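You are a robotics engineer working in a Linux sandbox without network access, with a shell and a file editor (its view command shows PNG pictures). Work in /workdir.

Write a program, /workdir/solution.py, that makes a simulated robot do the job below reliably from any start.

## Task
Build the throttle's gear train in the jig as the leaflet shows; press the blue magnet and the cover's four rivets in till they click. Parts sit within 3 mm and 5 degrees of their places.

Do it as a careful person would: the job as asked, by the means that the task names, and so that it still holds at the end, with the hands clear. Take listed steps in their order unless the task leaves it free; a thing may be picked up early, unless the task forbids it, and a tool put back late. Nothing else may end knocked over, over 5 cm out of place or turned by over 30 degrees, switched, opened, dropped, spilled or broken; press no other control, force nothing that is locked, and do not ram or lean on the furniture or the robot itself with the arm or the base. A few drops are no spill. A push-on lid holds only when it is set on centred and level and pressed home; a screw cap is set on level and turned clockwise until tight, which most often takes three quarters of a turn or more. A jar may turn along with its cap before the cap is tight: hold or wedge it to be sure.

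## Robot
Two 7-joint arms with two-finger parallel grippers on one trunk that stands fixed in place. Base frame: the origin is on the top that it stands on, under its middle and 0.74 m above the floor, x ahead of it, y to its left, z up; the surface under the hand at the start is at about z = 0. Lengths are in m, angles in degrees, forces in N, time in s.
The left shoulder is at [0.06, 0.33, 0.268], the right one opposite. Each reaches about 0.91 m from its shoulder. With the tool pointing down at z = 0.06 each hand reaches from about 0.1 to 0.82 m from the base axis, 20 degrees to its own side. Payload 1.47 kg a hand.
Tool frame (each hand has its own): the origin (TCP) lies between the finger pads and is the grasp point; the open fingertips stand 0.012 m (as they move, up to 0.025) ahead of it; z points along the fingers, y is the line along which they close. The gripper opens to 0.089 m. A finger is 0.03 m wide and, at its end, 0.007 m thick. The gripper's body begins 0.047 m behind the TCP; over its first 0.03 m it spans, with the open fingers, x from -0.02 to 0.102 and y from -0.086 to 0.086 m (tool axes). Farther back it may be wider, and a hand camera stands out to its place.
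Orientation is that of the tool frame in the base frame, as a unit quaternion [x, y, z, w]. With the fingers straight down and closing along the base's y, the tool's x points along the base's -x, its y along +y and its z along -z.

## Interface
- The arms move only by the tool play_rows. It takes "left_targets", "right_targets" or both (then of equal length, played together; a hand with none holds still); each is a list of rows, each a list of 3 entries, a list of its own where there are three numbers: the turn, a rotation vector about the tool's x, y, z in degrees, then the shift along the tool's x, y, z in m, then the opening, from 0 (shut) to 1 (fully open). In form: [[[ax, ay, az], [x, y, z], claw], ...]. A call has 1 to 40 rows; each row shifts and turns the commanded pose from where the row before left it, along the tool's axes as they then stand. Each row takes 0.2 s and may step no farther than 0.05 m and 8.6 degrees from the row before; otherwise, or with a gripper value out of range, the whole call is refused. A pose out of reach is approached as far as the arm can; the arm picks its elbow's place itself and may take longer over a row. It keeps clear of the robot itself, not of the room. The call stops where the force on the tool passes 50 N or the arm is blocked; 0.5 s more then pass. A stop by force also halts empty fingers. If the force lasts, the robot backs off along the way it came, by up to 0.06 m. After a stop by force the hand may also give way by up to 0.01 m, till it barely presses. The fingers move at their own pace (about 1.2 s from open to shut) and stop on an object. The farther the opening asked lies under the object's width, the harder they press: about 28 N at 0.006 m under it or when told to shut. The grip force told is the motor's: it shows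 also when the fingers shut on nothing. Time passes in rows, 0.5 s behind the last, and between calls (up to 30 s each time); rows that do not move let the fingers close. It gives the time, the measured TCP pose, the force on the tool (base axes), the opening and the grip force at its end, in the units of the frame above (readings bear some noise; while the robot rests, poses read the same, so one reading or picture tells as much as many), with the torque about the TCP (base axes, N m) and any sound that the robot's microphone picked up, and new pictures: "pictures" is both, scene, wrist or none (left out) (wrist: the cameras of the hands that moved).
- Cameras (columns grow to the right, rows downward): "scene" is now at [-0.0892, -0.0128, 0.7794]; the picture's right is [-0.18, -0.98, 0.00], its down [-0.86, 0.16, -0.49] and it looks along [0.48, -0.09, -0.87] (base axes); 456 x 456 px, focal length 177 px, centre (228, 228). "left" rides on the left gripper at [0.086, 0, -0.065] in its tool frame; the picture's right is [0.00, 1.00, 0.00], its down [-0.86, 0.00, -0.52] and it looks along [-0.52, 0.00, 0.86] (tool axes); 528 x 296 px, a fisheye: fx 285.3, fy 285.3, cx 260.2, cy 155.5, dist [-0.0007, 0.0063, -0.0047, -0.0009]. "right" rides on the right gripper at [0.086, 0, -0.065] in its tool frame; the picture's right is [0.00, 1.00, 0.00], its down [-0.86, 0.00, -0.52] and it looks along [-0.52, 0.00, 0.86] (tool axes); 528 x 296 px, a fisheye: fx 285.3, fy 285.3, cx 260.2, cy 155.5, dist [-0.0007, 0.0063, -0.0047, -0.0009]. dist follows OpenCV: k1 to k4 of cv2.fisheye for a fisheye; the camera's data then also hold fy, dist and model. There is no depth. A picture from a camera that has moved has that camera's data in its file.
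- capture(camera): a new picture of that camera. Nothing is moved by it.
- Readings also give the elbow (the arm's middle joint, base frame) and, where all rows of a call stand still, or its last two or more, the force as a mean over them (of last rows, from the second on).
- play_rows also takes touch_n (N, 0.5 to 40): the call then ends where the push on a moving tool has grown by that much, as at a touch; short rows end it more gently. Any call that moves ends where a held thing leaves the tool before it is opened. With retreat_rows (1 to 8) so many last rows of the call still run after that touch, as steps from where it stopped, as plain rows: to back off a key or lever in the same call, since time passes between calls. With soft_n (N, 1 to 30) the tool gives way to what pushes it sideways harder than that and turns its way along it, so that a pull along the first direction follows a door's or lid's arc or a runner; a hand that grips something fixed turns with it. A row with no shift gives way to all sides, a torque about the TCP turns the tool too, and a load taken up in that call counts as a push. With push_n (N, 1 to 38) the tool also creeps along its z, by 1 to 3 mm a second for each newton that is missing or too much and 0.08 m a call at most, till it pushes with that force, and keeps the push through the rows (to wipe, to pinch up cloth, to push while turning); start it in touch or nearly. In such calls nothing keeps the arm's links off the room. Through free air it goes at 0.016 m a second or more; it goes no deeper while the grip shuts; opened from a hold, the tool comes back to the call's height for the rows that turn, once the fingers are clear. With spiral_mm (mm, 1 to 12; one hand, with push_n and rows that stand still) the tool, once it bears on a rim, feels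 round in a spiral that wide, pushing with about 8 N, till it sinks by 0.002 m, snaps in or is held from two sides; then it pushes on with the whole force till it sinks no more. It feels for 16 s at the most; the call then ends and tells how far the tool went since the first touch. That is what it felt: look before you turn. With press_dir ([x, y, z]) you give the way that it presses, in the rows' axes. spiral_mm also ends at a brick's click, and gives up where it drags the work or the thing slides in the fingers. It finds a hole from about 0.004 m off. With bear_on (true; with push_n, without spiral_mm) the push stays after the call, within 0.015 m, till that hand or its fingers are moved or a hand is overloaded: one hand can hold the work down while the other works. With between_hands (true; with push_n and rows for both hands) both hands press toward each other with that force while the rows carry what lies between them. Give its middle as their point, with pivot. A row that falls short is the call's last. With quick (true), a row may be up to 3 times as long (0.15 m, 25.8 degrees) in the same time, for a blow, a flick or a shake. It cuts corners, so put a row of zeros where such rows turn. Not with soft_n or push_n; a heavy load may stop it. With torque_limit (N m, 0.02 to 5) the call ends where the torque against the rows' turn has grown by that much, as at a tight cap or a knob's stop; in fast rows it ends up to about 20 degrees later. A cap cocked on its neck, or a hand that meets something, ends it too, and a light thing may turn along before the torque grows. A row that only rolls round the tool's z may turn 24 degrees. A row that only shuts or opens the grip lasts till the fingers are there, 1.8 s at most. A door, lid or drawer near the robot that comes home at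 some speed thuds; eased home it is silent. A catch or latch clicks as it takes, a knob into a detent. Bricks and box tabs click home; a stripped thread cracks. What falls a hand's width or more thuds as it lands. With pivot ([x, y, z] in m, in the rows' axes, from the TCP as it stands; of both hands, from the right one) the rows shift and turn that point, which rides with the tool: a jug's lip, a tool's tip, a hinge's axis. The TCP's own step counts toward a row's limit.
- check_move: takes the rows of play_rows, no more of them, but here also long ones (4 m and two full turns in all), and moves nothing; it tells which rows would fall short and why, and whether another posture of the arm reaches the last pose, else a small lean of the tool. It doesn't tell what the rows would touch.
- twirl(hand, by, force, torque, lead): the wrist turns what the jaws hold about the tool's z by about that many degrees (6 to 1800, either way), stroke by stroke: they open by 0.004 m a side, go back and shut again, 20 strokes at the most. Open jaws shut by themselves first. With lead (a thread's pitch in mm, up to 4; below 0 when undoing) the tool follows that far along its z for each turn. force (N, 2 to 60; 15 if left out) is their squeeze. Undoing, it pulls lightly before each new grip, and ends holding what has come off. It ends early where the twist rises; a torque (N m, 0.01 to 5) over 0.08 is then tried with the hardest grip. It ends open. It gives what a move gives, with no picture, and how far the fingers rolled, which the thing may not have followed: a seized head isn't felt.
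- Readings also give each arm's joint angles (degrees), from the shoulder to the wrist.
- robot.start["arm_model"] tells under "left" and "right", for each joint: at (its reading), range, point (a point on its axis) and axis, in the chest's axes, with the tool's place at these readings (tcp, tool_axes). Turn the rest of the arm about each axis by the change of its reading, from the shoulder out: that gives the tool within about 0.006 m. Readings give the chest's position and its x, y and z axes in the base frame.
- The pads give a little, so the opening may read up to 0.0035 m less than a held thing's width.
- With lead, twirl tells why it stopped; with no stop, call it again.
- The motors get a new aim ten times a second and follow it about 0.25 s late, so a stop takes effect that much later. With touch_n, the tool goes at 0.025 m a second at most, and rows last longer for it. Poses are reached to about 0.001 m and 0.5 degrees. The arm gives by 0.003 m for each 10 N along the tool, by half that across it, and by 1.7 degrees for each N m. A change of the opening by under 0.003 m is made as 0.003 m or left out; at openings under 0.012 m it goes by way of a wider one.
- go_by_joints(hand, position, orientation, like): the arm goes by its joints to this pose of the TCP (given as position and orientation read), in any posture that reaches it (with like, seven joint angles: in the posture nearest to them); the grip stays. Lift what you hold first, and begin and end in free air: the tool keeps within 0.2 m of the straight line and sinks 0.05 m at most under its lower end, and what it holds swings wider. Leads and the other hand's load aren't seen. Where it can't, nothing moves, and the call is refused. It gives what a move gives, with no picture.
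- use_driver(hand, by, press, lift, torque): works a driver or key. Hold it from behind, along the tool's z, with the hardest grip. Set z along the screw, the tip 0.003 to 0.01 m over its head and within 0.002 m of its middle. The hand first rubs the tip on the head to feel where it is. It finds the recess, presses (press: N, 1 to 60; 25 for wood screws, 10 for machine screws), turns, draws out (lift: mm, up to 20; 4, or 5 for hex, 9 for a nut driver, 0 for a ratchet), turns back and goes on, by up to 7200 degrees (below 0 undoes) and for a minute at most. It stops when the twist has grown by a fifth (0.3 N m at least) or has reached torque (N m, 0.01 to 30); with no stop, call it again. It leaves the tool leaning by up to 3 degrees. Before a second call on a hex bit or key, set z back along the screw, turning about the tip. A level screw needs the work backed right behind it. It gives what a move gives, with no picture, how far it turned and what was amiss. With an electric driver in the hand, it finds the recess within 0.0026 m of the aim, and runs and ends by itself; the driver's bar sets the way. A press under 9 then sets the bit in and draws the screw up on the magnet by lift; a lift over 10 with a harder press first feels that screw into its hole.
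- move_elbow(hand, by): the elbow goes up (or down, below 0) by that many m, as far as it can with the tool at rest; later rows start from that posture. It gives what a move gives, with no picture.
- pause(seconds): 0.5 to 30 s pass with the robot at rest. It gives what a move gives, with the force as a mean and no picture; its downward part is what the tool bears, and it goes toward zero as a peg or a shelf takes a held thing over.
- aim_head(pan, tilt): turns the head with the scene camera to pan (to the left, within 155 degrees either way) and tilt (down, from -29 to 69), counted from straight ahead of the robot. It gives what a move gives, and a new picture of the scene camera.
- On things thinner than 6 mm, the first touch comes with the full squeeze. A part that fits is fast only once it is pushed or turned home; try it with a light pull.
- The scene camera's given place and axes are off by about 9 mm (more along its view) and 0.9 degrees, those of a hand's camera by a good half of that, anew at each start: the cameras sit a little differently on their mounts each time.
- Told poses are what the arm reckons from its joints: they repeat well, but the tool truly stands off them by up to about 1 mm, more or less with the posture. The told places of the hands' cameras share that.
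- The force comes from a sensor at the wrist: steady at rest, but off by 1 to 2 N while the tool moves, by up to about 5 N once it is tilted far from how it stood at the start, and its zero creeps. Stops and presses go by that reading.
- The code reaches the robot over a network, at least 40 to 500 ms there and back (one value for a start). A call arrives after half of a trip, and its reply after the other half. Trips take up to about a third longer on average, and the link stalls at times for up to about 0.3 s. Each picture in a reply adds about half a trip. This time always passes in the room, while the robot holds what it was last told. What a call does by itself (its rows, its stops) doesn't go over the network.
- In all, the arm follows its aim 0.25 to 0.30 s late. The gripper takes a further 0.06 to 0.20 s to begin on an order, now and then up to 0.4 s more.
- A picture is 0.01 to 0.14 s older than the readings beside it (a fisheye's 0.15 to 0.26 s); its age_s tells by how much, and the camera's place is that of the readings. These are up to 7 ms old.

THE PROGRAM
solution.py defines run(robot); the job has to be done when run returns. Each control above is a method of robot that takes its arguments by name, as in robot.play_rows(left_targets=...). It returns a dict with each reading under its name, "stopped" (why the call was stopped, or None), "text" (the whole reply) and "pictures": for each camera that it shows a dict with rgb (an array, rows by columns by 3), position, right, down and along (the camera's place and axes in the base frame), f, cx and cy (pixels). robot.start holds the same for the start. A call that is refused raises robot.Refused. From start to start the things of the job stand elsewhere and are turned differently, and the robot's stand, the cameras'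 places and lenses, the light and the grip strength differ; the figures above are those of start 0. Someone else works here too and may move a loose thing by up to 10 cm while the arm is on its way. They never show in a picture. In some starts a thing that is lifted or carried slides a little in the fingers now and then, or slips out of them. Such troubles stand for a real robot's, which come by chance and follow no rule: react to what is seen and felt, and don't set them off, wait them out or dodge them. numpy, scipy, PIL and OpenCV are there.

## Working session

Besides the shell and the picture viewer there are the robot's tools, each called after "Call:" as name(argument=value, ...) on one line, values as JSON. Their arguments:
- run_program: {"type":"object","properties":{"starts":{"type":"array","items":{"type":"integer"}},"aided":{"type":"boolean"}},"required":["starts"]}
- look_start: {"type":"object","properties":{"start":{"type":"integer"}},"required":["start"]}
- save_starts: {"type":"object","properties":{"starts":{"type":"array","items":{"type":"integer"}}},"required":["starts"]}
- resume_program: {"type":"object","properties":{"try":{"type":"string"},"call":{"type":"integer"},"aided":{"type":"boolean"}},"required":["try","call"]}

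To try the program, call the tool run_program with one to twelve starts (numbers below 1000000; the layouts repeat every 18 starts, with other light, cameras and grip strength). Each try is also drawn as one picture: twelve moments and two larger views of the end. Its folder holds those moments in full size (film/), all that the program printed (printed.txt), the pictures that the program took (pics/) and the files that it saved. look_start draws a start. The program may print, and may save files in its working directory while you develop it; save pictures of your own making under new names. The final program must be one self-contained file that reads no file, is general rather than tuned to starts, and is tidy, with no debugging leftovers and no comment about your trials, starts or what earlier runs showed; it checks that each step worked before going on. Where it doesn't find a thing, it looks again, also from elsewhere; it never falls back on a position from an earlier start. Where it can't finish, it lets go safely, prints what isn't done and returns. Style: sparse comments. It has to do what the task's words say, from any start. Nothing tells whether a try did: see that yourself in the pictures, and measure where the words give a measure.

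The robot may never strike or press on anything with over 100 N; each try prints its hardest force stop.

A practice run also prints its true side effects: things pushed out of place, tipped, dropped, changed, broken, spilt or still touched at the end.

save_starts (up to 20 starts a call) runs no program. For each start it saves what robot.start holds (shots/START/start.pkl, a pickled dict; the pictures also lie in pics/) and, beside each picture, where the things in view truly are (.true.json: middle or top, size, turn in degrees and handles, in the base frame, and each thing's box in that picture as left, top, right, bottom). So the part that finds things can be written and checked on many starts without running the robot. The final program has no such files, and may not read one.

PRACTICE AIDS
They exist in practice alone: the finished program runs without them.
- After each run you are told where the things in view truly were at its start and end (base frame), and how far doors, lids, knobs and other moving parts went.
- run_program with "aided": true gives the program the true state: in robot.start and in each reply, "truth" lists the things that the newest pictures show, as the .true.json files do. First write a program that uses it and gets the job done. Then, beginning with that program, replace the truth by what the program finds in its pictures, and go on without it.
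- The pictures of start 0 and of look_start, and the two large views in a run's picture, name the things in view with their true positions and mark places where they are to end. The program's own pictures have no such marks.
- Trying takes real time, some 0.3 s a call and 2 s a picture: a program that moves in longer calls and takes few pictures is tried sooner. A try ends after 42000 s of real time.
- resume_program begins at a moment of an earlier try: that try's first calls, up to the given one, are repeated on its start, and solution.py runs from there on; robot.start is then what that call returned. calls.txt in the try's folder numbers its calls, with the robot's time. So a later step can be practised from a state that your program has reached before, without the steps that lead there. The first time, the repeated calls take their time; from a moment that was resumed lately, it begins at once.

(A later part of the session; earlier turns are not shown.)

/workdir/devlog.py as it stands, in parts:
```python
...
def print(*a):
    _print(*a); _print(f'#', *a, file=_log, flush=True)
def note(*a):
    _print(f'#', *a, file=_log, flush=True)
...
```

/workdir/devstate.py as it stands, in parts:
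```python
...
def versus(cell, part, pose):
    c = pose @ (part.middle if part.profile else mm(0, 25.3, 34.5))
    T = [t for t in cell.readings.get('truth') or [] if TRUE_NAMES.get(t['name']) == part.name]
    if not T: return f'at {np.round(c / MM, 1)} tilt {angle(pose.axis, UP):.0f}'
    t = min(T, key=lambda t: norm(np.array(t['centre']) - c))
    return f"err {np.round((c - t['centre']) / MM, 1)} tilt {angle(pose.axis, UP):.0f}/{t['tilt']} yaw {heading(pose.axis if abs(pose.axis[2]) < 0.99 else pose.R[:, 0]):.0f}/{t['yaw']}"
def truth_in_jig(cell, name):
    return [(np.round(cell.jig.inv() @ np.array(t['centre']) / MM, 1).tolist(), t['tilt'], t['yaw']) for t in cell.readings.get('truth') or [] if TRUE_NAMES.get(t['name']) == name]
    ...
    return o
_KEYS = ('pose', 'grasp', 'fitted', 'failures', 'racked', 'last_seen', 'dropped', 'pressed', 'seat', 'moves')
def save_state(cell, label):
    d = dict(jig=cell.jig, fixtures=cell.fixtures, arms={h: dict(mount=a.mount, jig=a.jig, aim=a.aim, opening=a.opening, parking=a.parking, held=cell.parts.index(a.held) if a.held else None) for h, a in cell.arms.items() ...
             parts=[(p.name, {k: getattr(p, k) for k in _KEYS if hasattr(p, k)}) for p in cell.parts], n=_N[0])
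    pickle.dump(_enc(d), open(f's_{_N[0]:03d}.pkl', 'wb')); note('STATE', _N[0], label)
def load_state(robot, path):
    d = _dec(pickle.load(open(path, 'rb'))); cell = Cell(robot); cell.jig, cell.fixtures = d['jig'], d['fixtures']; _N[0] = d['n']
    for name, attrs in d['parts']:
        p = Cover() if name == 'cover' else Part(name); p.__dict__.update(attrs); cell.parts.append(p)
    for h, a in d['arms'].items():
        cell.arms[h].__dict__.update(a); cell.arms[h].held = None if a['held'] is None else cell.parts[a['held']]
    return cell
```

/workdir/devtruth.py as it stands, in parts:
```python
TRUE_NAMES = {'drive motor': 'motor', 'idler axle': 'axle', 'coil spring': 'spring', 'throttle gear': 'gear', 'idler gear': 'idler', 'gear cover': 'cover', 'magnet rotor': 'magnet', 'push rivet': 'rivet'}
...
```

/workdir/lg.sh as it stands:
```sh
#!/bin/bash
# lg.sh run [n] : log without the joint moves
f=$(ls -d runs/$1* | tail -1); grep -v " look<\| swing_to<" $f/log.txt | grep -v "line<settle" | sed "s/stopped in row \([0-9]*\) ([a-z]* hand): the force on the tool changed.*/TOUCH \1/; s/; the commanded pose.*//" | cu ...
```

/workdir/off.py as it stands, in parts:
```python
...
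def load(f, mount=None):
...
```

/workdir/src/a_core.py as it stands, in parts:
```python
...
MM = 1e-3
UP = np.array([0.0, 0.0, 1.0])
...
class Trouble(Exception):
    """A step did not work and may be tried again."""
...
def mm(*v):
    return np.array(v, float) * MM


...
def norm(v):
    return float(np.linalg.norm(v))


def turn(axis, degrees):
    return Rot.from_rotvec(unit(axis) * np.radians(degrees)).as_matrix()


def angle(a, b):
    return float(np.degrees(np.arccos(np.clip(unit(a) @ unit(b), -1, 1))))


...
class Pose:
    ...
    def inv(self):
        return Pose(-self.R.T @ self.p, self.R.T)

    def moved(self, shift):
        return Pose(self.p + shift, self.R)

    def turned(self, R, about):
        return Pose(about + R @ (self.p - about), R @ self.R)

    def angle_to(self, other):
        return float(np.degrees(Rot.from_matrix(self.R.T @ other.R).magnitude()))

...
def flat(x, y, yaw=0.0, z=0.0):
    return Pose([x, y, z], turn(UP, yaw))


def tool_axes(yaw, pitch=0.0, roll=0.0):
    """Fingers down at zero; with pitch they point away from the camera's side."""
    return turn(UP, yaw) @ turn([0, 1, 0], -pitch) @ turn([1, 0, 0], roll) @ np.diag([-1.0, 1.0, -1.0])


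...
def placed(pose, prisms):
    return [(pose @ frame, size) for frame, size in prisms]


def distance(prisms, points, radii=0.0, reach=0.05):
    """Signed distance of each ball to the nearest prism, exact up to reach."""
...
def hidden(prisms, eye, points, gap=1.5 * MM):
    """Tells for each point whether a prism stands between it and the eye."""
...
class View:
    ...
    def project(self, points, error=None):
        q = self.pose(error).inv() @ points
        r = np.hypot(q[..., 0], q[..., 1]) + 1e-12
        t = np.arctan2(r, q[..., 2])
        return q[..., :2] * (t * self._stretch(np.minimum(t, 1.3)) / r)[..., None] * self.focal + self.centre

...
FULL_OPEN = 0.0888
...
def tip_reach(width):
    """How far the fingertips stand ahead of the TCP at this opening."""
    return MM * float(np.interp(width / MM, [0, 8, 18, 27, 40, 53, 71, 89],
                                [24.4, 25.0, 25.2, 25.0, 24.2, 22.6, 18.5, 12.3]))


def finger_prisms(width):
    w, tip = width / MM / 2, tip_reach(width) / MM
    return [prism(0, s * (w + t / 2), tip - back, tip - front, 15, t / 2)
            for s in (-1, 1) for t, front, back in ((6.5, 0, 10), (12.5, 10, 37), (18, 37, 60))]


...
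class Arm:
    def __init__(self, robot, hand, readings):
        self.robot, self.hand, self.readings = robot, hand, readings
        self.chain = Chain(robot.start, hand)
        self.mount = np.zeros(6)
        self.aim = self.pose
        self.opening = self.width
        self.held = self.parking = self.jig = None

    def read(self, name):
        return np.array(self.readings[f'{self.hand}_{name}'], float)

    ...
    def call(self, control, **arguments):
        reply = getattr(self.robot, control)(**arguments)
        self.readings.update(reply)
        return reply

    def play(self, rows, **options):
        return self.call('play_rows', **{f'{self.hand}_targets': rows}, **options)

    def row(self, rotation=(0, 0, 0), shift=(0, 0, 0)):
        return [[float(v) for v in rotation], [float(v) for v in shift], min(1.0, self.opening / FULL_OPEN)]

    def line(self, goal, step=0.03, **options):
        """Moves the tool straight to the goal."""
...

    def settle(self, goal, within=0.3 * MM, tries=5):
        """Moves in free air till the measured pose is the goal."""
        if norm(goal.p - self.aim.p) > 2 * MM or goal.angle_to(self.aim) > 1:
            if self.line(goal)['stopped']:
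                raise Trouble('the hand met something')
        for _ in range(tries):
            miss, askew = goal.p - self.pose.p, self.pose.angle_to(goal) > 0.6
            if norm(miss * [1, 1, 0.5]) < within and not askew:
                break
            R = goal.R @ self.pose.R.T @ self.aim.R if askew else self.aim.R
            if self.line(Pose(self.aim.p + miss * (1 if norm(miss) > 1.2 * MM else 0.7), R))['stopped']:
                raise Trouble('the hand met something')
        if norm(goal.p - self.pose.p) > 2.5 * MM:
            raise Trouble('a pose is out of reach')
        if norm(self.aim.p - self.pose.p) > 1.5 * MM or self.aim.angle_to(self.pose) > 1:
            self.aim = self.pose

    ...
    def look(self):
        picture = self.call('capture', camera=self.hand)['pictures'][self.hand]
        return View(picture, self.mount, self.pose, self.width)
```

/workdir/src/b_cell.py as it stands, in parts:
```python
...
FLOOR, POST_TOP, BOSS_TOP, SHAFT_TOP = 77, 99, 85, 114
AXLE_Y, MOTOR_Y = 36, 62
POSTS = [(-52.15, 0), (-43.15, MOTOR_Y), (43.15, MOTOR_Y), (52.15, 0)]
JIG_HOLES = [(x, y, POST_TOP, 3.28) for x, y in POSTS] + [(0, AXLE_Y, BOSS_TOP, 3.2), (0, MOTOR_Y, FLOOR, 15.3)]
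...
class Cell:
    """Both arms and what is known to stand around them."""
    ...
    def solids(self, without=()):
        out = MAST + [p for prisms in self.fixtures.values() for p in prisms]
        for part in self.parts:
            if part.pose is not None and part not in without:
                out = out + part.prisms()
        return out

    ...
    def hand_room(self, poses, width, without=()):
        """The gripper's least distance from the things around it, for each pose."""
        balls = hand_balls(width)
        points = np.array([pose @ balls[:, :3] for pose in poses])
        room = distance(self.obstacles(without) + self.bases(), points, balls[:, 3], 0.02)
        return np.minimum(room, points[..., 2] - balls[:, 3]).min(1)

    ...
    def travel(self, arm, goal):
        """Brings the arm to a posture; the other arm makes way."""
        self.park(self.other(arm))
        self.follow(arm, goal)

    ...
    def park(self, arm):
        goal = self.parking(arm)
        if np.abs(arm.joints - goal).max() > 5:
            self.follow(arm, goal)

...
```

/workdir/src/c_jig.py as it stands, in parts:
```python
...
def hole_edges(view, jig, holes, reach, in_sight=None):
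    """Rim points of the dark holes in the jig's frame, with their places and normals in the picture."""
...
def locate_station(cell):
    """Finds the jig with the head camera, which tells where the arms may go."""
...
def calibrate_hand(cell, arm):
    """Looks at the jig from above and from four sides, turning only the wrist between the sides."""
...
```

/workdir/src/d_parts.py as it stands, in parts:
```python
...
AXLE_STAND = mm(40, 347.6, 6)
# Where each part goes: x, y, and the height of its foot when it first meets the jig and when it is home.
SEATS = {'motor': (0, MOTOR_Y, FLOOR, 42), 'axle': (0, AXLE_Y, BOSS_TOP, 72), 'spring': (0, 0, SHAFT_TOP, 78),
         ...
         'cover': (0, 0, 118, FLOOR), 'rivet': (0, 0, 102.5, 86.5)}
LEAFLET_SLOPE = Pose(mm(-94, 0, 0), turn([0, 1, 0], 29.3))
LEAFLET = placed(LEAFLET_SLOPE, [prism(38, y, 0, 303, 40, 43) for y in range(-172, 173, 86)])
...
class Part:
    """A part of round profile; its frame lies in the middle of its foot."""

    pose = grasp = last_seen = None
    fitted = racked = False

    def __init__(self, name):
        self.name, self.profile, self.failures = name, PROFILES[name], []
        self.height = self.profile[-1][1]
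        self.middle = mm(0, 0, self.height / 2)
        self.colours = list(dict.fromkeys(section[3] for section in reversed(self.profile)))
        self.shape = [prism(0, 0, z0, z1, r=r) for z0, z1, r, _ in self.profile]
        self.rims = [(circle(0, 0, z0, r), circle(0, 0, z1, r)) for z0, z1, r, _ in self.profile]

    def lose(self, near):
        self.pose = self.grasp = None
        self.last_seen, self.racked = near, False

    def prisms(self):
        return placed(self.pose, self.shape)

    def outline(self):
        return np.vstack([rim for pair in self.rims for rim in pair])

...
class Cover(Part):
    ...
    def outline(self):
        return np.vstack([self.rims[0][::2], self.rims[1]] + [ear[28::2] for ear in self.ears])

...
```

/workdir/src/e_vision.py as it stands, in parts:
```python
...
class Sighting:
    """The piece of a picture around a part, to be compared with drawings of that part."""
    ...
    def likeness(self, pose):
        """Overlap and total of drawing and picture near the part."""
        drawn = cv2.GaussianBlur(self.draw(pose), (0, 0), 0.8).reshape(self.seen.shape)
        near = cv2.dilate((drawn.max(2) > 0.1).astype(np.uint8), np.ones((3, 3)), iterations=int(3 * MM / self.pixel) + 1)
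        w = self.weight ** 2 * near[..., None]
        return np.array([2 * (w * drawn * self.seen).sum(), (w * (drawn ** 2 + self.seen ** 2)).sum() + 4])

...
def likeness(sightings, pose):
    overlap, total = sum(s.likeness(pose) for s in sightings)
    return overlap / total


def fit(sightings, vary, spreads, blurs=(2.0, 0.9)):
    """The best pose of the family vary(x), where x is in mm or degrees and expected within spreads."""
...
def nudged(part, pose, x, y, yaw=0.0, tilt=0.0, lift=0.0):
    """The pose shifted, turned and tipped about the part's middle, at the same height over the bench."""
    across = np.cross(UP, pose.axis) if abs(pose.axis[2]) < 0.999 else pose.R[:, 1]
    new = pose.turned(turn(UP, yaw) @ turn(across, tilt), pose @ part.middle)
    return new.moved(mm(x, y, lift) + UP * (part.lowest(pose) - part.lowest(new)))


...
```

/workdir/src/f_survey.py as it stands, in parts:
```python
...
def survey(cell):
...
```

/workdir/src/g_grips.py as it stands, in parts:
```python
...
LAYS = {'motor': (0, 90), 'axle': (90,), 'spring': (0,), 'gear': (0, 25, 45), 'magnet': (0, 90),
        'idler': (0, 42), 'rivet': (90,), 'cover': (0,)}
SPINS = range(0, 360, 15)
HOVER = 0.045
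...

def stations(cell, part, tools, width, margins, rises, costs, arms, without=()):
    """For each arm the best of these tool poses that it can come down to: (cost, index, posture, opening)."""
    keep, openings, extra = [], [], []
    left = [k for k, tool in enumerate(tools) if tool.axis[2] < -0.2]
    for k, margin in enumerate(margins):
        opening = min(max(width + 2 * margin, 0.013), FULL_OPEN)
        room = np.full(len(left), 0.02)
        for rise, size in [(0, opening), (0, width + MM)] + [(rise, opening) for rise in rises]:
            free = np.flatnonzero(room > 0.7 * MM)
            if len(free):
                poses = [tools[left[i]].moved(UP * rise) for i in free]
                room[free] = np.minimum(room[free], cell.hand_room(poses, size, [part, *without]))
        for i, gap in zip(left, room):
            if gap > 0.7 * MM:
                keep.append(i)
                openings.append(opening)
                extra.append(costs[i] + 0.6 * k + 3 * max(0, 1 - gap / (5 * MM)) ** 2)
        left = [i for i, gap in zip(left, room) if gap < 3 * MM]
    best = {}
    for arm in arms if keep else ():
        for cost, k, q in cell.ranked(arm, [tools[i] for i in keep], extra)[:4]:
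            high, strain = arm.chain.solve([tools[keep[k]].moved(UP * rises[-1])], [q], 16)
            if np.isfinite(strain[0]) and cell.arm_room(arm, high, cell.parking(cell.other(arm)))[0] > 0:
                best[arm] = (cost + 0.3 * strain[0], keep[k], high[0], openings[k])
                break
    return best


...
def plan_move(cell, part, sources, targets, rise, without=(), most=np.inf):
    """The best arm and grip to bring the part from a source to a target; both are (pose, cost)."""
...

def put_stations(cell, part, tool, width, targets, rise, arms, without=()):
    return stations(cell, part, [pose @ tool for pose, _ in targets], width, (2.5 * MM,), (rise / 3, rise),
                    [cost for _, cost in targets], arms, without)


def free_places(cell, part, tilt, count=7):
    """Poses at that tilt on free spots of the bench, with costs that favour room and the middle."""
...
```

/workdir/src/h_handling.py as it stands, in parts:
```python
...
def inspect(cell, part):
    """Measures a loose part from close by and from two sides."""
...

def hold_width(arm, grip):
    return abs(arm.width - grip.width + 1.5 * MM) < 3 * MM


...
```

```bash
cd /workdir && python3 - <<'E'
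s=open('src/d_parts.py').read()
a=s.index("# Where each part goes"); b=s.index("LEAFLET_SLOPE =")
s=s[:a]+'''# Where each part goes, and the height of its foot as it first meets the jig, as it is let go and when it is home.
SEATS = {'motor': ([(0, MOTOR_Y)], FLOOR, 44, 42), 'axle': ([(0, AXLE_Y)], BOSS_TOP, 72, 72),
         'spring': ([(0, 0)], SHAFT_TOP, 78, 78), 'gear': ([(0, 0)], SHAFT_TOP, 90, 90),
         'magnet': ([(0, 0)], SHAFT_TOP, 107, 106), 'idler': ([(0, AXLE_Y)], 118, 86, 86),
         'cover': ([(0, 0)], 119, 78, 78), 'rivet': (POSTS, 103.5, 97.5, 87.5)}
'''+s[b:]
s=s.replace("    fitted = racked = False\n","    fitted = racked = dropped = False\n")
open('src/d_parts.py','w').write(s)

s=open('src/g_grips.py').read()
s=s.replace("def stations(cell, part, tools, width, margins, rises, costs, arms, without=()):","def stations(cell, part, tools, width, margins, rises, costs, arms, without=(), least=1.2 * MM):")
s=s.replace("room > 0.7 * MM","room > least").replace("gap > 0.7 * MM","gap > least")
s=s.replace("""def put_stations(cell, part, tool, width, targets, rise, arms, without=()):""","""def put_stations(cell, part, tool, width, targets, rise, arms, without=(), least=1.2 * MM):""")
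s=s.replace("[cost for _, cost in targets], arms, without)","[cost for _, cost in targets], arms, without, least)")
open('src/g_grips.py','w').write(s)

s=open('src/a_core.py').read()
s=s.replace("def settle(self, goal, within=0.3 * MM, tries=5):","def settle(self, goal, within=0.6 * MM, tries=3):")
s=s.replace("""        self.readings.update(reply)
        return reply
""","""        self.readings.update(reply)
        self.clicks += any('snap' in line or 'click' in line for line in reply['text'].split('\\n') if 'heard' in line)
        return reply
""")
s=s.replace("""        self.held = self.parking = self.jig = None
""","""        self.held = self.parking = self.jig = None
        self.clicks = 0
""")
open('src/a_core.py','w').write(s)

s=open('src/h_handling.py').read()
s=s[:s.index("def hold_width")]
s+='''def holds(arm):
    return arm.held is not None and abs(arm.width - arm.held.width) < 2.8 * MM


def check_hold(arm):
    if not holds(arm):
        raise Trouble(f'the {arm.held.name} is not between the fingers')


def see_held(cell, arm, view):
    """Measures how the held part sits between the pads."""
    part, grasp = arm.held, arm.held.grasp
    pads = UP * (tip_reach(arm.width) - 4 * MM)

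    def vary(x):
        return view.tool @ grasp.turned(turn([0, 1, 0], x[3]), pads).moved(x[:3] * MM)

    sightings = [Sighting(view, part, view.tool @ grasp, cell.solids())]
    pose = fit(sightings, vary, [30, 0.3, 0.3, 0.3])
    new = view.tool.inv() @ pose
    note('held', view.name, part.name, round(likeness(sightings, pose), 2), round(sightings[0].share, 2), np.round((new @ part.middle - grasp @ part.middle) / MM, 1), round(new.angle_to(grasp), 1), 'TRUE', slid(cell, arm))


def take(cell, part, plan):
    arm, grip = plan.arm, plan.grip
    part.failures.append((arm.hand, grip.name))
    if abs(arm.width - plan.opening) > 2 * MM:
        arm.grip(plan.opening)
    cell.travel(arm, plan.posture)
    view = cell.look(arm)
    if not part.racked:
        sightings, rough = [Sighting(view, part, part.pose, cell.solids([part]))], part.pose
        pose = fit(sightings, lambda x: nudged(part, rough, *x), [1.5, 1.5, 1])
        note('hover', part.name, round(likeness(sightings, pose), 2), round(sightings[0].share, 2), np.round((pose.p - rough.p) / MM, 2), versus(cell, part, pose))
        if sightings[0].share > 0.3:
            if likeness(sightings, pose) < 0.5:
                part.lose(rough @ part.middle)
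                raise Trouble(f'the {part.name} is no longer where it was')
            part.pose = pose
    source = part.pose @ flat(0, 0, plan.spin)
    tool = source @ grip.tool
    arm.settle(tool.moved(UP * 0.035), MM)
    if arm.line(tool, 0.004, touch_n=6)['stopped']:
        raise Trouble('the fingers met something')
    arm.settle(tool, 0.9 * MM, 2)
    arm.grip(max(0.0, grip.width - 8 * MM))
    grasp = arm.pose.inv() @ source
    part.grasp = Pose(grasp.p * [1, 0, 1] + grip.tool.inv().p * [0, 1, 0], grip.tool.R.T)
    arm.held, part.pose, part.width = part, None, grip.width
    check_hold(arm)
    see_held(cell, arm, cell.look(arm))
    arm.line(arm.aim.moved(UP * HOVER), 0.01)
    part.racked = False
    check_hold(arm)
    see_held(cell, arm, cell.look(arm))
    part.failures.pop()


def see_jig(cell, arm, view):
    """The jig's pose as this picture has it, which cancels the arm's own error in this posture."""
    fitted = [part for part in cell.parts if part.fitted]
    screens = [solid for part in fitted for solid in part.prisms()]
    screens += placed(view.tool, [(frame, size + mm(2, 2, 2, 0)) for frame, size in finger_prisms(view.width)])
    if arm.held:
        screens += placed(view.tool @ arm.held.grasp, arm.held.shape)
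    holes = JIG_HOLES[:6 - min(len(fitted), 2)]

    def vary(x):
        return arm.jig @ flat(x[0] * MM, x[1] * MM, x[3], x[2] * MM)

    def residuals(x):
        return np.r_[((view.project(vary(x) @ points) - uv) * normal).sum(1) * 0.6, x / [2, 2, 0.7, 0.4]]

    x = np.zeros(4)
    for reach in (5, 2):
        points, uv, normal = hole_edges(view, vary(x), holes, reach, lambda p: ~hidden(screens, view.eye, p))
        if len(points) < 20:
            return arm.jig
        x = least_squares(residuals, x, loss='soft_l1', f_scale=0.3).x
    note('jig', len(points), np.round(x, 2), round(float(np.median(np.abs(residuals(x)))) / 0.6, 2))
    return vary(x)


def seats(cell, part, jig):
    """The poses in which the part may be let go in the jig, and the height of the way down to them."""
    spots, entry, release, _ = SEATS[part.name]
    taken = [other.seat for other in cell.parts if other.name == part.name and other.fitted]
    return ([(jig @ Pose(mm(*spot, release)) @ flat(0, 0, spin), 0) for spot in spots if spot not in taken
             for spin in (SPINS if part.profile else [0])], (entry - release + 14) * MM)


def carry(cell, arm, targets, rise):
    """Brings the held part over the best of the targets; gives that target and the opening for letting go."""
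    part = arm.held
    found = put_stations(cell, part, part.grasp.inv(), part.width, targets, rise, [arm], least=-1.5 * MM)
    if not found:
        raise Trouble(f'the {part.name} cannot be put down in this grip')
    _, k, posture, opening = found[arm]
    cell.travel(arm, posture)
    check_hold(arm)
    return targets[k][0], opening


def let_go(arm, opening, rise):
    part = arm.held
    part.pose, part.grasp, arm.held = arm.pose @ part.grasp, None, None
    arm.grip(opening)
    arm.line(arm.aim.moved(UP * rise), 0.01)


def insert(cell, arm):
    """Lowers the held part into its place in the jig, feeling for the way in where it bears on a rim."""
    part = arm.held
    spots, entry, release, home = SEATS[part.name]
    seat, opening = carry(cell, arm, *seats(cell, part, arm.jig))
    seat = arm.jig.inv() @ seat
    view = cell.look(arm)
    jig = see_jig(cell, arm, view) if part.name != 'rivet' else arm.jig
    see_held(cell, arm, view)

    def tool_at(height):
        return jig @ seat.moved(mm(0, 0, height - release)) @ part.grasp.inv()

    def foot():
        return (jig.inv() @ (arm.pose @ part.grasp.p))[2] / MM

    arm.settle(tool_at(entry + 5))
    arm.line(tool_at(release if release > home + 1 else home - 4), 0.0015, touch_n=4)
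    note('down', part.name, np.round((jig.inv() @ (arm.pose @ part.grasp.p) - seat.p) / MM, 1))
    for _ in range(2):
        check_hold(arm)
        if foot() > release + 2:
            arm.play([arm.row()] * 3, push_n=8, spiral_mm=5, press_dir=(arm.pose.R.T @ -UP).tolist())
            arm.aim = arm.pose
            note('spiral', part.name, np.round((jig.inv() @ (arm.pose @ part.grasp.p) - seat.p) / MM, 1))
    cell.look(arm); note('in', 'TRUE', slid(cell, arm))
    if foot() > release + 2.5:
        raise Trouble(f'the {part.name} did not go in')
    let_go(arm, opening, HOVER)
    part.seat = min(spots, key=lambda spot: norm(mm(*spot) - seat.p[:2]))
    part.pose, part.fitted = jig @ seat.moved(mm(0, 0, home - release)), True
    cell.look(arm); note('seated', truth_in_jig(cell, part.name))


def lay(cell, arm, targets):
    """Puts the held part down on the bench."""
    part = arm.held
    target, opening = carry(cell, arm, targets, HOVER)
    see_held(cell, arm, cell.look(arm))
    tool = target @ part.grasp.inv()
    arm.settle(tool.moved(UP * 0.015), MM)
    arm.line(tool.moved(-UP * 0.002), 0.002, touch_n=4)
    let_go(arm, opening, HOVER)


def press(cell, part):
    """Pushes the part home with the shut fingers, harder step by step till it clicks."""
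    top = part.pose @ mm(0, 0, part.height)
    tools = [Pose(top - R[:, 2] * tip_reach(0) + UP * MM, R) for R in (tool_axes(yaw) for yaw in SPINS)]
    found = stations(cell, part, tools, 0.0, (0,), (0.02, 0.04), np.zeros(len(tools)), cell.arms.values(), least=0)
    if not found:
        raise Trouble(f'the {part.name} cannot be reached to press it')
    arm = min(found, key=lambda arm: found[arm][0])
    _, k, posture, _ = found[arm]
    arm.grip(0)
    cell.travel(arm, posture)
    arm.settle(tools[k].moved(UP * 0.014), MM)
    rest, clicks = arm.force, arm.clicks
    arm.line(tools[k].moved(-UP * 0.004), 0.0015, touch_n=4)
    note('press touch', np.round((arm.pose.p - tools[k].p) / MM + UP, 1))
    for _ in range(20):
        push = arm.force - rest
        if arm.clicks > clicks or push[2] > 44 or norm(arm.force) > 46:
            break
        if arm.line(arm.aim.moved(MM * (push * [0.3, 0.3, 0] - 2 * UP)))['stopped']:
            break
    note('press end', np.round((arm.pose.p - tools[k].p) / MM + UP, 1), arm.force - rest, arm.clicks - clicks)
    arm.line(tools[k].moved(UP * 0.04), 0.01)
    cell.look(arm); note('pressed', truth_in_jig(cell, part.name))
'''
open('src/h_handling.py','w').write(s)
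E
cat > src/i_job.py <<'E'
# ---------------------------------------------------------------- the job

ORDER = ['motor', 'axle', 'spring', 'gear', 'magnet', 'idler', 'cover'] + 4 * ['rivet']


def spun(part, pose):
    return [(pose @ flat(0, 0, spin), 0) for spin in (SPINS if part.profile else [0])]


def lying_over(cell, part):
    """The loose parts that would be swept along if this one were lifted."""
    sweep = np.vstack([part.pose @ (f * part.outline()) + UP * z for f in (1, 0.7) for z in (0.004, 0.01, 0.02)])
    return [other for other in cell.parts if other is not part and not other.fitted and other.pose is not None
            and (other.pose @ other.middle)[2] > (part.pose @ part.middle)[2] + 2 * MM
            and distance(other.prisms(), sweep).min() < 0]


def lay_anew(cell, part):
    """Moves a part to a free spot of the bench where it can be taken as its seat demands."""
    for tilt in LAYS[part.name]:
        places = free_places(cell, part, tilt)
        for _ in range(4):
            onward = places and plan_move(cell, part, places, *seats(cell, part, cell.jig), most=5.9)
            if not onward and tilt == LAYS[part.name][0]:
                break
            targets = spun(part, onward.source) if onward else places
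            plan = targets and plan_move(cell, part, [(part.pose, 0)], targets, HOVER)
            if plan:
                note('relay', part.name, tilt, plan.arm.hand, plan.grip.name, round(plan.cost, 1), onward and (np.round(onward.source.p, 2), round(onward.cost, 1)))
                take(cell, part, plan)
                lay(cell, plan.arm, targets)
                return True
            if not onward:
                break
            places = [place for place in places if norm(place[0].p - onward.source.p) > 0.03]
    return False


def fetch(cell, part):
    """Takes the part in a grip that suits its seat, or does a step toward that; gives the arm that holds it."""
    inspect(cell, part)
    blockers = lying_over(cell, part)
    if not blockers:
        plan = plan_move(cell, part, [(part.pose, 0)], *seats(cell, part, cell.jig), most=5.9)
        if plan:
            note('plan', plan.arm.hand, plan.grip.name, round(plan.cost, 1), np.round(plan.grip.tool.p / MM, 1), round(plan.opening / MM))
            take(cell, part, plan)
            return plan.arm
        if lay_anew(cell, part):
            return None
        near = [other for other in cell.parts if other is not part and not other.fitted]
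        blockers = sorted(near, key=lambda other: norm(other.pose.p - part.pose.p))[:1]
    for other in blockers:
        inspect(cell, other)
        if lay_anew(cell, other):
            return None
    raise Trouble(f'no grip was found for the {part.name}')


def recover(cell):
    """Brings the hands clear after a trouble, and gives up a part that has left the fingers."""
    for arm in cell.arms.values():
        arm.aim = arm.pose
        if arm.held and not holds(arm):
            part, arm.held = arm.held, None
            part.lose(arm.pose @ part.grasp @ part.middle)
            part.dropped = True
            arm.grip(min(FULL_OPEN, arm.width + 0.012))
        if cell.hand_room([arm.pose], arm.width)[0] < 0.02 or arm.held:
            arm.line(arm.aim.moved(UP * HOVER), 0.01)


def fit_part(cell, name):
    for attempt in range(8):
        save_state(cell, name)
        part = cell.part(name)
        try:
            arm = next((arm for arm in cell.arms.values() if arm.held), None)
            if arm:
                lay(cell, arm, free_places(cell, arm.held, LAYS[arm.held.name][0]))
            arm = fetch(cell, part)
            if arm:
                insert(cell, arm)
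                if name in ('magnet', 'rivet'):
                    press(cell, part)
                return
        except Trouble as trouble:
            print(f'{name}: {trouble}')
            recover(cell)
    raise Trouble(f'the {name} is not in its place')


def run(robot):
    cell = Cell(robot)
    locate_station(cell)
    for arm in cell.arms.values():
        calibrate_hand(cell, arm)
    survey(cell)
    for name in ORDER:
        fit_part(cell, name)
    for arm in cell.arms.values():
        cell.park(arm)
E
cat >> devstate.py <<'E'
def slid(cell, arm):
    """truth against the believed grasp, in tool axes"""
    part = arm.held; pose = arm.pose @ part.grasp
    c = pose @ (part.middle if part.profile else mm(0, 25.3, 34.5))
    T = [t for t in cell.readings.get('truth') or [] if TRUE_NAMES.get(t['name']) == part.name]
    if not T: return None
    t = min(T, key=lambda t: norm(np.array(t['centre']) - c))
    return f"{np.round(arm.pose.R.T @ (t['centre'] - c) / MM, 1)} tilt {t['tilt']}/{angle(pose.axis, UP):.0f}"
E
sed -i "s/'seat', 'moves')/'seat', 'moves', 'width')/" devstate.py
cat > devresume.py <<'E'
def run(robot):
    cell = load_state(robot, '/workdir/runs/' + RESUME)
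    done = [p.name for p in cell.parts if p.fitted]
    for name in ORDER[len(done):]:
        fit_part(cell, name)
    for arm in cell.arms.values():
        cell.park(arm)
E
cat > dev.sh <<'E'
#!/bin/bash
# dev.sh [run/s_NNN.pkl]: dev build, optionally resuming from a saved state
if [ -n "$1" ]; then echo "RESUME = '$1'" > /tmp/res.py; ./build.sh devlog.py devtruth.py devstate.py /tmp/res.py devresume.py; else ./build.sh devlog.py devtruth.py devstate.py; fi
E
chmod +x dev.sh; ./dev.sh 018_start6/s_249.pkl; python3 - <<'E'
import pickle
d=pickle.load(open('/workdir/runs/018_start6/s_249.pkl','rb'))
print([ (n, a['fitted']) for n,a in d['parts']])
E
```

```text
[('cover', True), ('gear', True), ('idler', True), ('magnet', True), ('spring', True), ('motor', True), ('axle', True), ('rivet', False), ('rivet', False), ('rivet', False), ('rivet', False)]
```

Call:
resume_program(try="018_start6", call=249, aided=true)

```text
start 6: the program crashed; ended at 643 s after 152 calls; force stops 0; side effects: none; picture: runs/021_start6/film.png
truly, at the start (base frame, m): drive motor middle [0.304, 0.415, 0.032], turned 172.0 degrees; idler axle middle [0.4, 0.345, 0.029], turned -90.0 degrees; coil spring middle [0.321, 0.266, 0.006], turned -63.0 degrees; throttle gear middle [0.231, 0.226, 0.008], turned 176.0 degrees; idler gear middle [0.184, 0.094, 0.014], turned -130.0 degrees; gear cover middle [0.397, -0.183, 0.035], turned -70.0 degrees; magnet rotor middle [0.35, 0.127, 0.007], turned -92.0 degrees; push rivet middle [0.389, 0.177, 0.007], turned 165.0 degrees; push rivet middle [0.24, -0.348, 0.007], turned -145.0 degrees; push rivet middle [0.246, 0.027, 0.007], turned 30.0 degrees; push rivet middle [0.328, -0.296, 0.007], turned -129.0 degrees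; gear train leaflet middle [0.641, 0.115, 0.133], turned -101.0 degrees
truly, at the end (base frame, m): gear cover middle [0.36, 0.023, 0.113], turned -90.0 degrees; push rivet middle [0.403, 0.059, 0.104], turned -1.0 degrees; push rivet middle [0.308, -0.003, 0.104], turned -137.0 degrees; push rivet middle [0.412, -0.003, 0.102], turned 48.0 degrees; push rivet middle [0.317, 0.059, 0.104], turned -162.0 degrees; gear train leaflet middle [0.641, 0.115, 0.133], turned -101.0 degrees
rivet: the rivet cannot be reached to press it
rivet: the rivet cannot be reached to press it
Traceback (most recent call last):
  File "solution.py", line 1864, in run
    fit_part(cell, name)
    ~~~~~~~~^^^^^^^^^^^^
  File "solution.py", line 1748, in fit_part
    part = cell.part(name)
  File "solution.py", line 496, in part
    return next(part for part in self.parts if part.name == name and not part.fitted)
StopIteration
```

```bash
cd /workdir && W=300 ./lg.sh 021 190 | grep -v "line<take\|grip<\|line<let_go"
```

```text
# STATE 249 rivet
# inspect rivet 0.96 err [ 0.6  0.8 -0. ] tilt 90/90 yaw -151/30.0
# plan left (14, 4) 8.0 [23.3  0.  23.9] 26
# hover rivet 0.97 1.0 [ 0.14 -0.77 -0.  ] err [ 0.7  0.  -0. ] tilt 90/90 yaw -151/30.0
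# held v_267_take rivet 0.97 0.7 [-0.2 -0.1  0.1] 0.1 TRUE [ 0.6  0.1 -0.3] tilt 90/90
# held v_269_take rivet 0.97 0.75 [ 0.2 -0.1  0.2] 0.1 TRUE [ 0.2  0.3 -0.2] tilt 90/90
# held v_274_insert rivet 0.99 0.82 [-0.4  0.   0.1] 0.1 TRUE [ 0.2 -0.1 -1.7] tilt 0/0
278 t453.6 c5 r33 l line<insert<fit_part<run 8 {'touch_n': 4} p [428.2, 13.0, 121.6] F [0.8, 0.2, -0.9] w 14.0 g 19.2  
# down rivet [0.1 0.8 0.1]
# in TRUE [ 0.6 -0.7 -1.6] tilt 0/0
# seated [([28.3, 179.5, 7.0], 90, 165.0), ([-118.1, -346.3, 7.0], 90, -145.0), ([52.2, -0.4, 104.0], 0, 48.0), ([-30.3, -293.8, 7.0], 90, -129.0)]
289 t471.7 c5 r44 r line<press<fit_part<run 13 {'touch_n': 4} p [412.1, -4.2, 149.2] F [0.0, 0.9, 0.1] w 0.0 g 21.1  TOUCH 6
# press touch [ 0.4 -0.  11.3]
290 t472.7 c5 r45 r line<press<fit_part<run 1  p [412.4, -4.1, 149.1] F [-0.5, 0.2, 3.0] w 0.0 g 22.0  
291 t473.7 c5 r46 r line<press<fit_part<run 1  p [411.6, -4.5, 144.8] F [0.9, 0.4, -0.6] w 0.0 g 20.7  
292 t474.6 c5 r46 r line<press<fit_part<run 1  p [411.7, -4.1, 142.8] F [0.2, 0.9, -0.4] w 0.0 g 22.3  
293 t475.6 c5 r47 r line<press<fit_part<run 1  p [411.8, -4.2, 140.9] F [-0.4, 0.9, -0.3] w 0.0 g 20.6  
294 t476.6 c5 r48 r line<press<fit_part<run 1  p [411.9, -4.1, 140.6] F [-0.2, 0.7, 1.6] w 0.0 g 21.8  
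295 t477.5 c5 r49 r line<press<fit_part<run 1  p [412.3, -3.9, 140.5] F [-1.1, -0.4, 5.6] w 0.0 g 21.6  
296 t478.5 c5 r50 r line<press<fit_part<run 1  p [412.2, -3.7, 140.4] F [-1.5, -1.5, 8.8] w 0.0 g 22.1  
297 t479.4 c5 r50 r line<press<fit_part<run 1  p [412.1, -3.7, 140.3] F [-2.6, -1.5, 12.1] w 0.0 g 21.7  
298 t480.4 c5 r51 r line<press<fit_part<run 1  p [412.0, -3.7, 140.2] F [-2.3, -2.1, 15.0] w 0.0 g 22.3  
299 t481.4 c5 r52 r line<press<fit_part<run 1  p [411.9, -3.9, 140.1] F [-1.8, -1.3, 17.6] w 0.0 g 21.6  
300 t482.3 c5 r53 r line<press<fit_part<run 1  p [411.5, -4.3, 139.2] F [-1.2, 0.0, 18.9] w 0.0 g 21.8  heard: snap
# press end [-0.2 -0.1  1.3] [-1.3 -0.5 19. ] 1
301 t484.3 c5 r54 r line<press<fit_part<run 6  p [410.9, -4.3, 178.6] F [0.2, 1.0, -0.5] w 0.0 g 20.3  
# pressed [([28.3, 179.5, 7.0], 90, 165.0), ([-118.1, -346.3, 7.0], 90, -145.0), ([52.2, -0.4, 102.0], 0, 48.0), ([-30.3, -293.8, 7.0], 90, -129.0)]
# STATE 302 rivet
# inspect rivet 0.96 err [ 0.   0.6 -0. ] tilt 90/90 yaw -15/165.0
# plan right (14, 3) 5.9 [-22.7   0.   29.7] 26
# hover rivet 0.98 1.0 [ 0.23 -0.03  0.  ] err [ 0.3  0.5 -0. ] tilt 90/90 yaw -15/165.0
# held v_314_take rivet 0.98 0.73 [-0.3 -0.   0.1] 0.1 TRUE [ 0.  -0.8  0.1] tilt 90/90
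# held v_316_take rivet 0.96 0.72 [0.2 0.1 0.1] 0.0 TRUE [-0.6 -0.3  0. ] tilt 90/90
# held v_319_insert rivet 0.56 0.72 [1.1 0.  0.1] 0.0 TRUE [0.3 0.2 0.9] tilt 1/0
321 t521.4 c9 r81 r line<insert<fit_part<run 8 {'touch_n': 4} p [426.6, 58.9, 126.1] F [-0.3, 0.9, -0.2] w 14.0 g 18.2  
# down rivet [-0.  -0.5 -0.9]
# in TRUE [-0.5 -0.1 -0. ] tilt 1/0
# seated [([42.9, 61.6, 104.0], 0, -1.0), ([-118.1, -346.3, 7.0], 90, -145.0), ([52.2, -0.4, 102.0], 0, 48.0), ([-30.3, -293.8, 7.0], 90, -129.0)]
# rivet: the rivet cannot be reached to press it
# STATE 325 rivet
# inspect rivet 0.95 err [ 0.1 -0.2 -0. ] tilt 90/90 yaw 51/-129.0
# plan left (14, 3) 6.4 [-22.7   0.   29.7] 26
# hover rivet 0.98 1.0 [-0.67 -0.62  0.  ] err [-0.5 -0.8 -0. ] tilt 90/90 yaw 51/-129.0
# held v_339_take rivet 0.97 0.71 [ 0.5 -0.3  0.4] 0.1 TRUE [-0.6 -1.3 -0.6] tilt 90/90
# held v_341_take rivet 0.96 0.71 [0.3 0.1 0.6] 0.1 TRUE [-1.  -0.4 -0.8] tilt 90/90
# held v_344_insert rivet 0.79 0.73 [ 0.8 -0.3  0.2] 0.1 TRUE [-0.   0.3  0.6] tilt 1/0
346 t563.3 c13 r112 l line<insert<fit_part<run 8 {'touch_n': 4} p [294.2, 52.1, 126.3] F [1.1, 0.8, -0.3] w 14.0 g 18.4  
# down rivet [ 0.  -0.4 -0.9]
# in TRUE [0.1 0.9 0.8] tilt 1/0
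# seated [([-118.1, -346.3, 7.0], 90, -145.0), ([-43.1, 61.1, 104.0], 0, -162.0)]
# rivet: the rivet cannot be reached to press it
# STATE 350 rivet
# inspect rivet 0.94 err [-1.1 -0.9 -0. ] tilt 90/90 yaw 35/-145.0
# plan left (14, 2) 6.7 [-19.5   0.   33.7] 26
# hover rivet 0.98 1.0 [-0.59  0.08  0.  ] err [-1.7 -0.8 -0. ] tilt 90/90 yaw 35/-145.0
# held v_365_take rivet 0.96 0.7 [-1.1 -0.6  0.2] 0.1 TRUE [-0.6 -0.8 -1.1] tilt 90/90
# held v_367_take rivet 0.94 0.71 [-1.2 -0.2  0.4] 0.2 TRUE [-1.5 -0.2 -1.5] tilt 90/90
# held v_373_insert rivet 0.92 0.68 [-0.9 -0.4  0.2] 0.1 TRUE [-1.2  0.3 -0.1] tilt 1/0
376 t615.8 c17 r151 l line<insert<fit_part<run 8 {'touch_n': 4} p [290.3, -13.1, 131.9] F [0.6, 0.5, -0.3] w 13.6 g 18.3  
# down rivet [0.2 0.4 0.1]
# in TRUE [-0.6 -0.1 -0.1] tilt 1/0
# seated [([-51.8, -0.9, 104.0], 0, -137.0), ([-43.1, 61.1, 104.0], 0, -162.0)]
384 t625.6 c17 r158 l line<press<fit_part<run 13 {'touch_n': 4} p [307.5, -3.6, 148.9] F [0.2, 0.1, 0.3] w 0.0 g 22.6  TOUCH 5
# press touch [ 0.1 -0.1 11. ]
385 t626.5 c17 r159 l line<press<fit_part<run 1  p [307.8, -4.1, 148.8] F [-0.5, 0.3, 3.5] w 0.0 g 21.9  
386 t627.5 c17 r160 l line<press<fit_part<run 1  p [307.9, -4.1, 148.7] F [0.4, 0.5, 6.3] w 0.0 g 22.1  
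387 t628.5 c17 r161 l line<press<fit_part<run 1  p [307.9, -4.1, 148.6] F [-1.5, 2.7, 10.9] w 0.0 g 22.4  
388 t629.4 c17 r162 l line<press<fit_part<run 1  p [308.2, -4.1, 148.6] F [-1.8, 1.7, 13.5] w 0.0 g 22.5  
389 t630.4 c17 r163 l line<press<fit_part<run 1  p [308.1, -4.1, 148.5] F [-0.8, 2.9, 15.5] w 0.0 g 21.4  
390 t631.3 c17 r164 l line<press<fit_part<run 1  p [308.1, -4.1, 148.5] F [-2.1, 2.6, 18.7] w 0.0 g 22.0  
391 t632.4 c17 r166 l line<press<fit_part<run 1  p [308.0, -4.0, 148.4] F [-3.2, 2.5, 22.1] w 0.0 g 21.8  
392 t633.4 c17 r167 l line<press<fit_part<run 1  p [307.9, -4.0, 148.3] F [-2.4, 2.5, 24.6] w 0.0 g 22.1  
393 t634.3 c17 r168 l line<press<fit_part<run 1  p [307.8, -4.0, 148.2] F [-1.7, 4.2, 28.1] w 0.0 g 22.4  
394 t635.3 c17 r169 l line<press<fit_part<run 1  p [307.7, -3.8, 148.1] F [-0.3, 1.6, 29.5] w 0.0 g 21.8  
395 t636.2 c17 r170 l line<press<fit_part<run 1  p [307.7, -3.8, 148.1] F [-1.5, 3.2, 33.6] w 0.0 g 22.2  
396 t637.2 c17 r171 l line<press<fit_part<run 1  p [307.3, -4.0, 147.9] F [-2.9, 3.2, 36.8] w 0.0 g 22.0  
397 t638.2 c17 r172 l line<press<fit_part<run 1  p [307.2, -3.9, 147.8] F [-1.9, 2.8, 39.3] w 0.0 g 22.6  
398 t639.1 c17 r173 l line<press<fit_part<run 1  p [307.2, -3.8, 147.7] F [-2.6, 2.5, 42.4] w 0.0 g 21.5  
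399 t640.1 c17 r174 l line<press<fit_part<run 1  p [307.1, -3.8, 147.7] F [-2.4, 3.9, 46.1] w 0.0 g 22.3  
# press end [-0.3 -0.3  9.8] [-2.6  3.8 46.2] 0
400 t642.3 c17 r176 l line<press<fit_part<run 7  p [307.8, -2.9, 178.9] F [0.1, -0.1, -0.5] w 0.0 g 23.0  
# pressed [([42.9, 61.6, 104.0], 0, -1.0), ([-51.8, -0.9, 104.0], 0, -137.0), ([-43.1, 61.1, 104.0], 0, -162.0)]
# STATE 401 rivet
```

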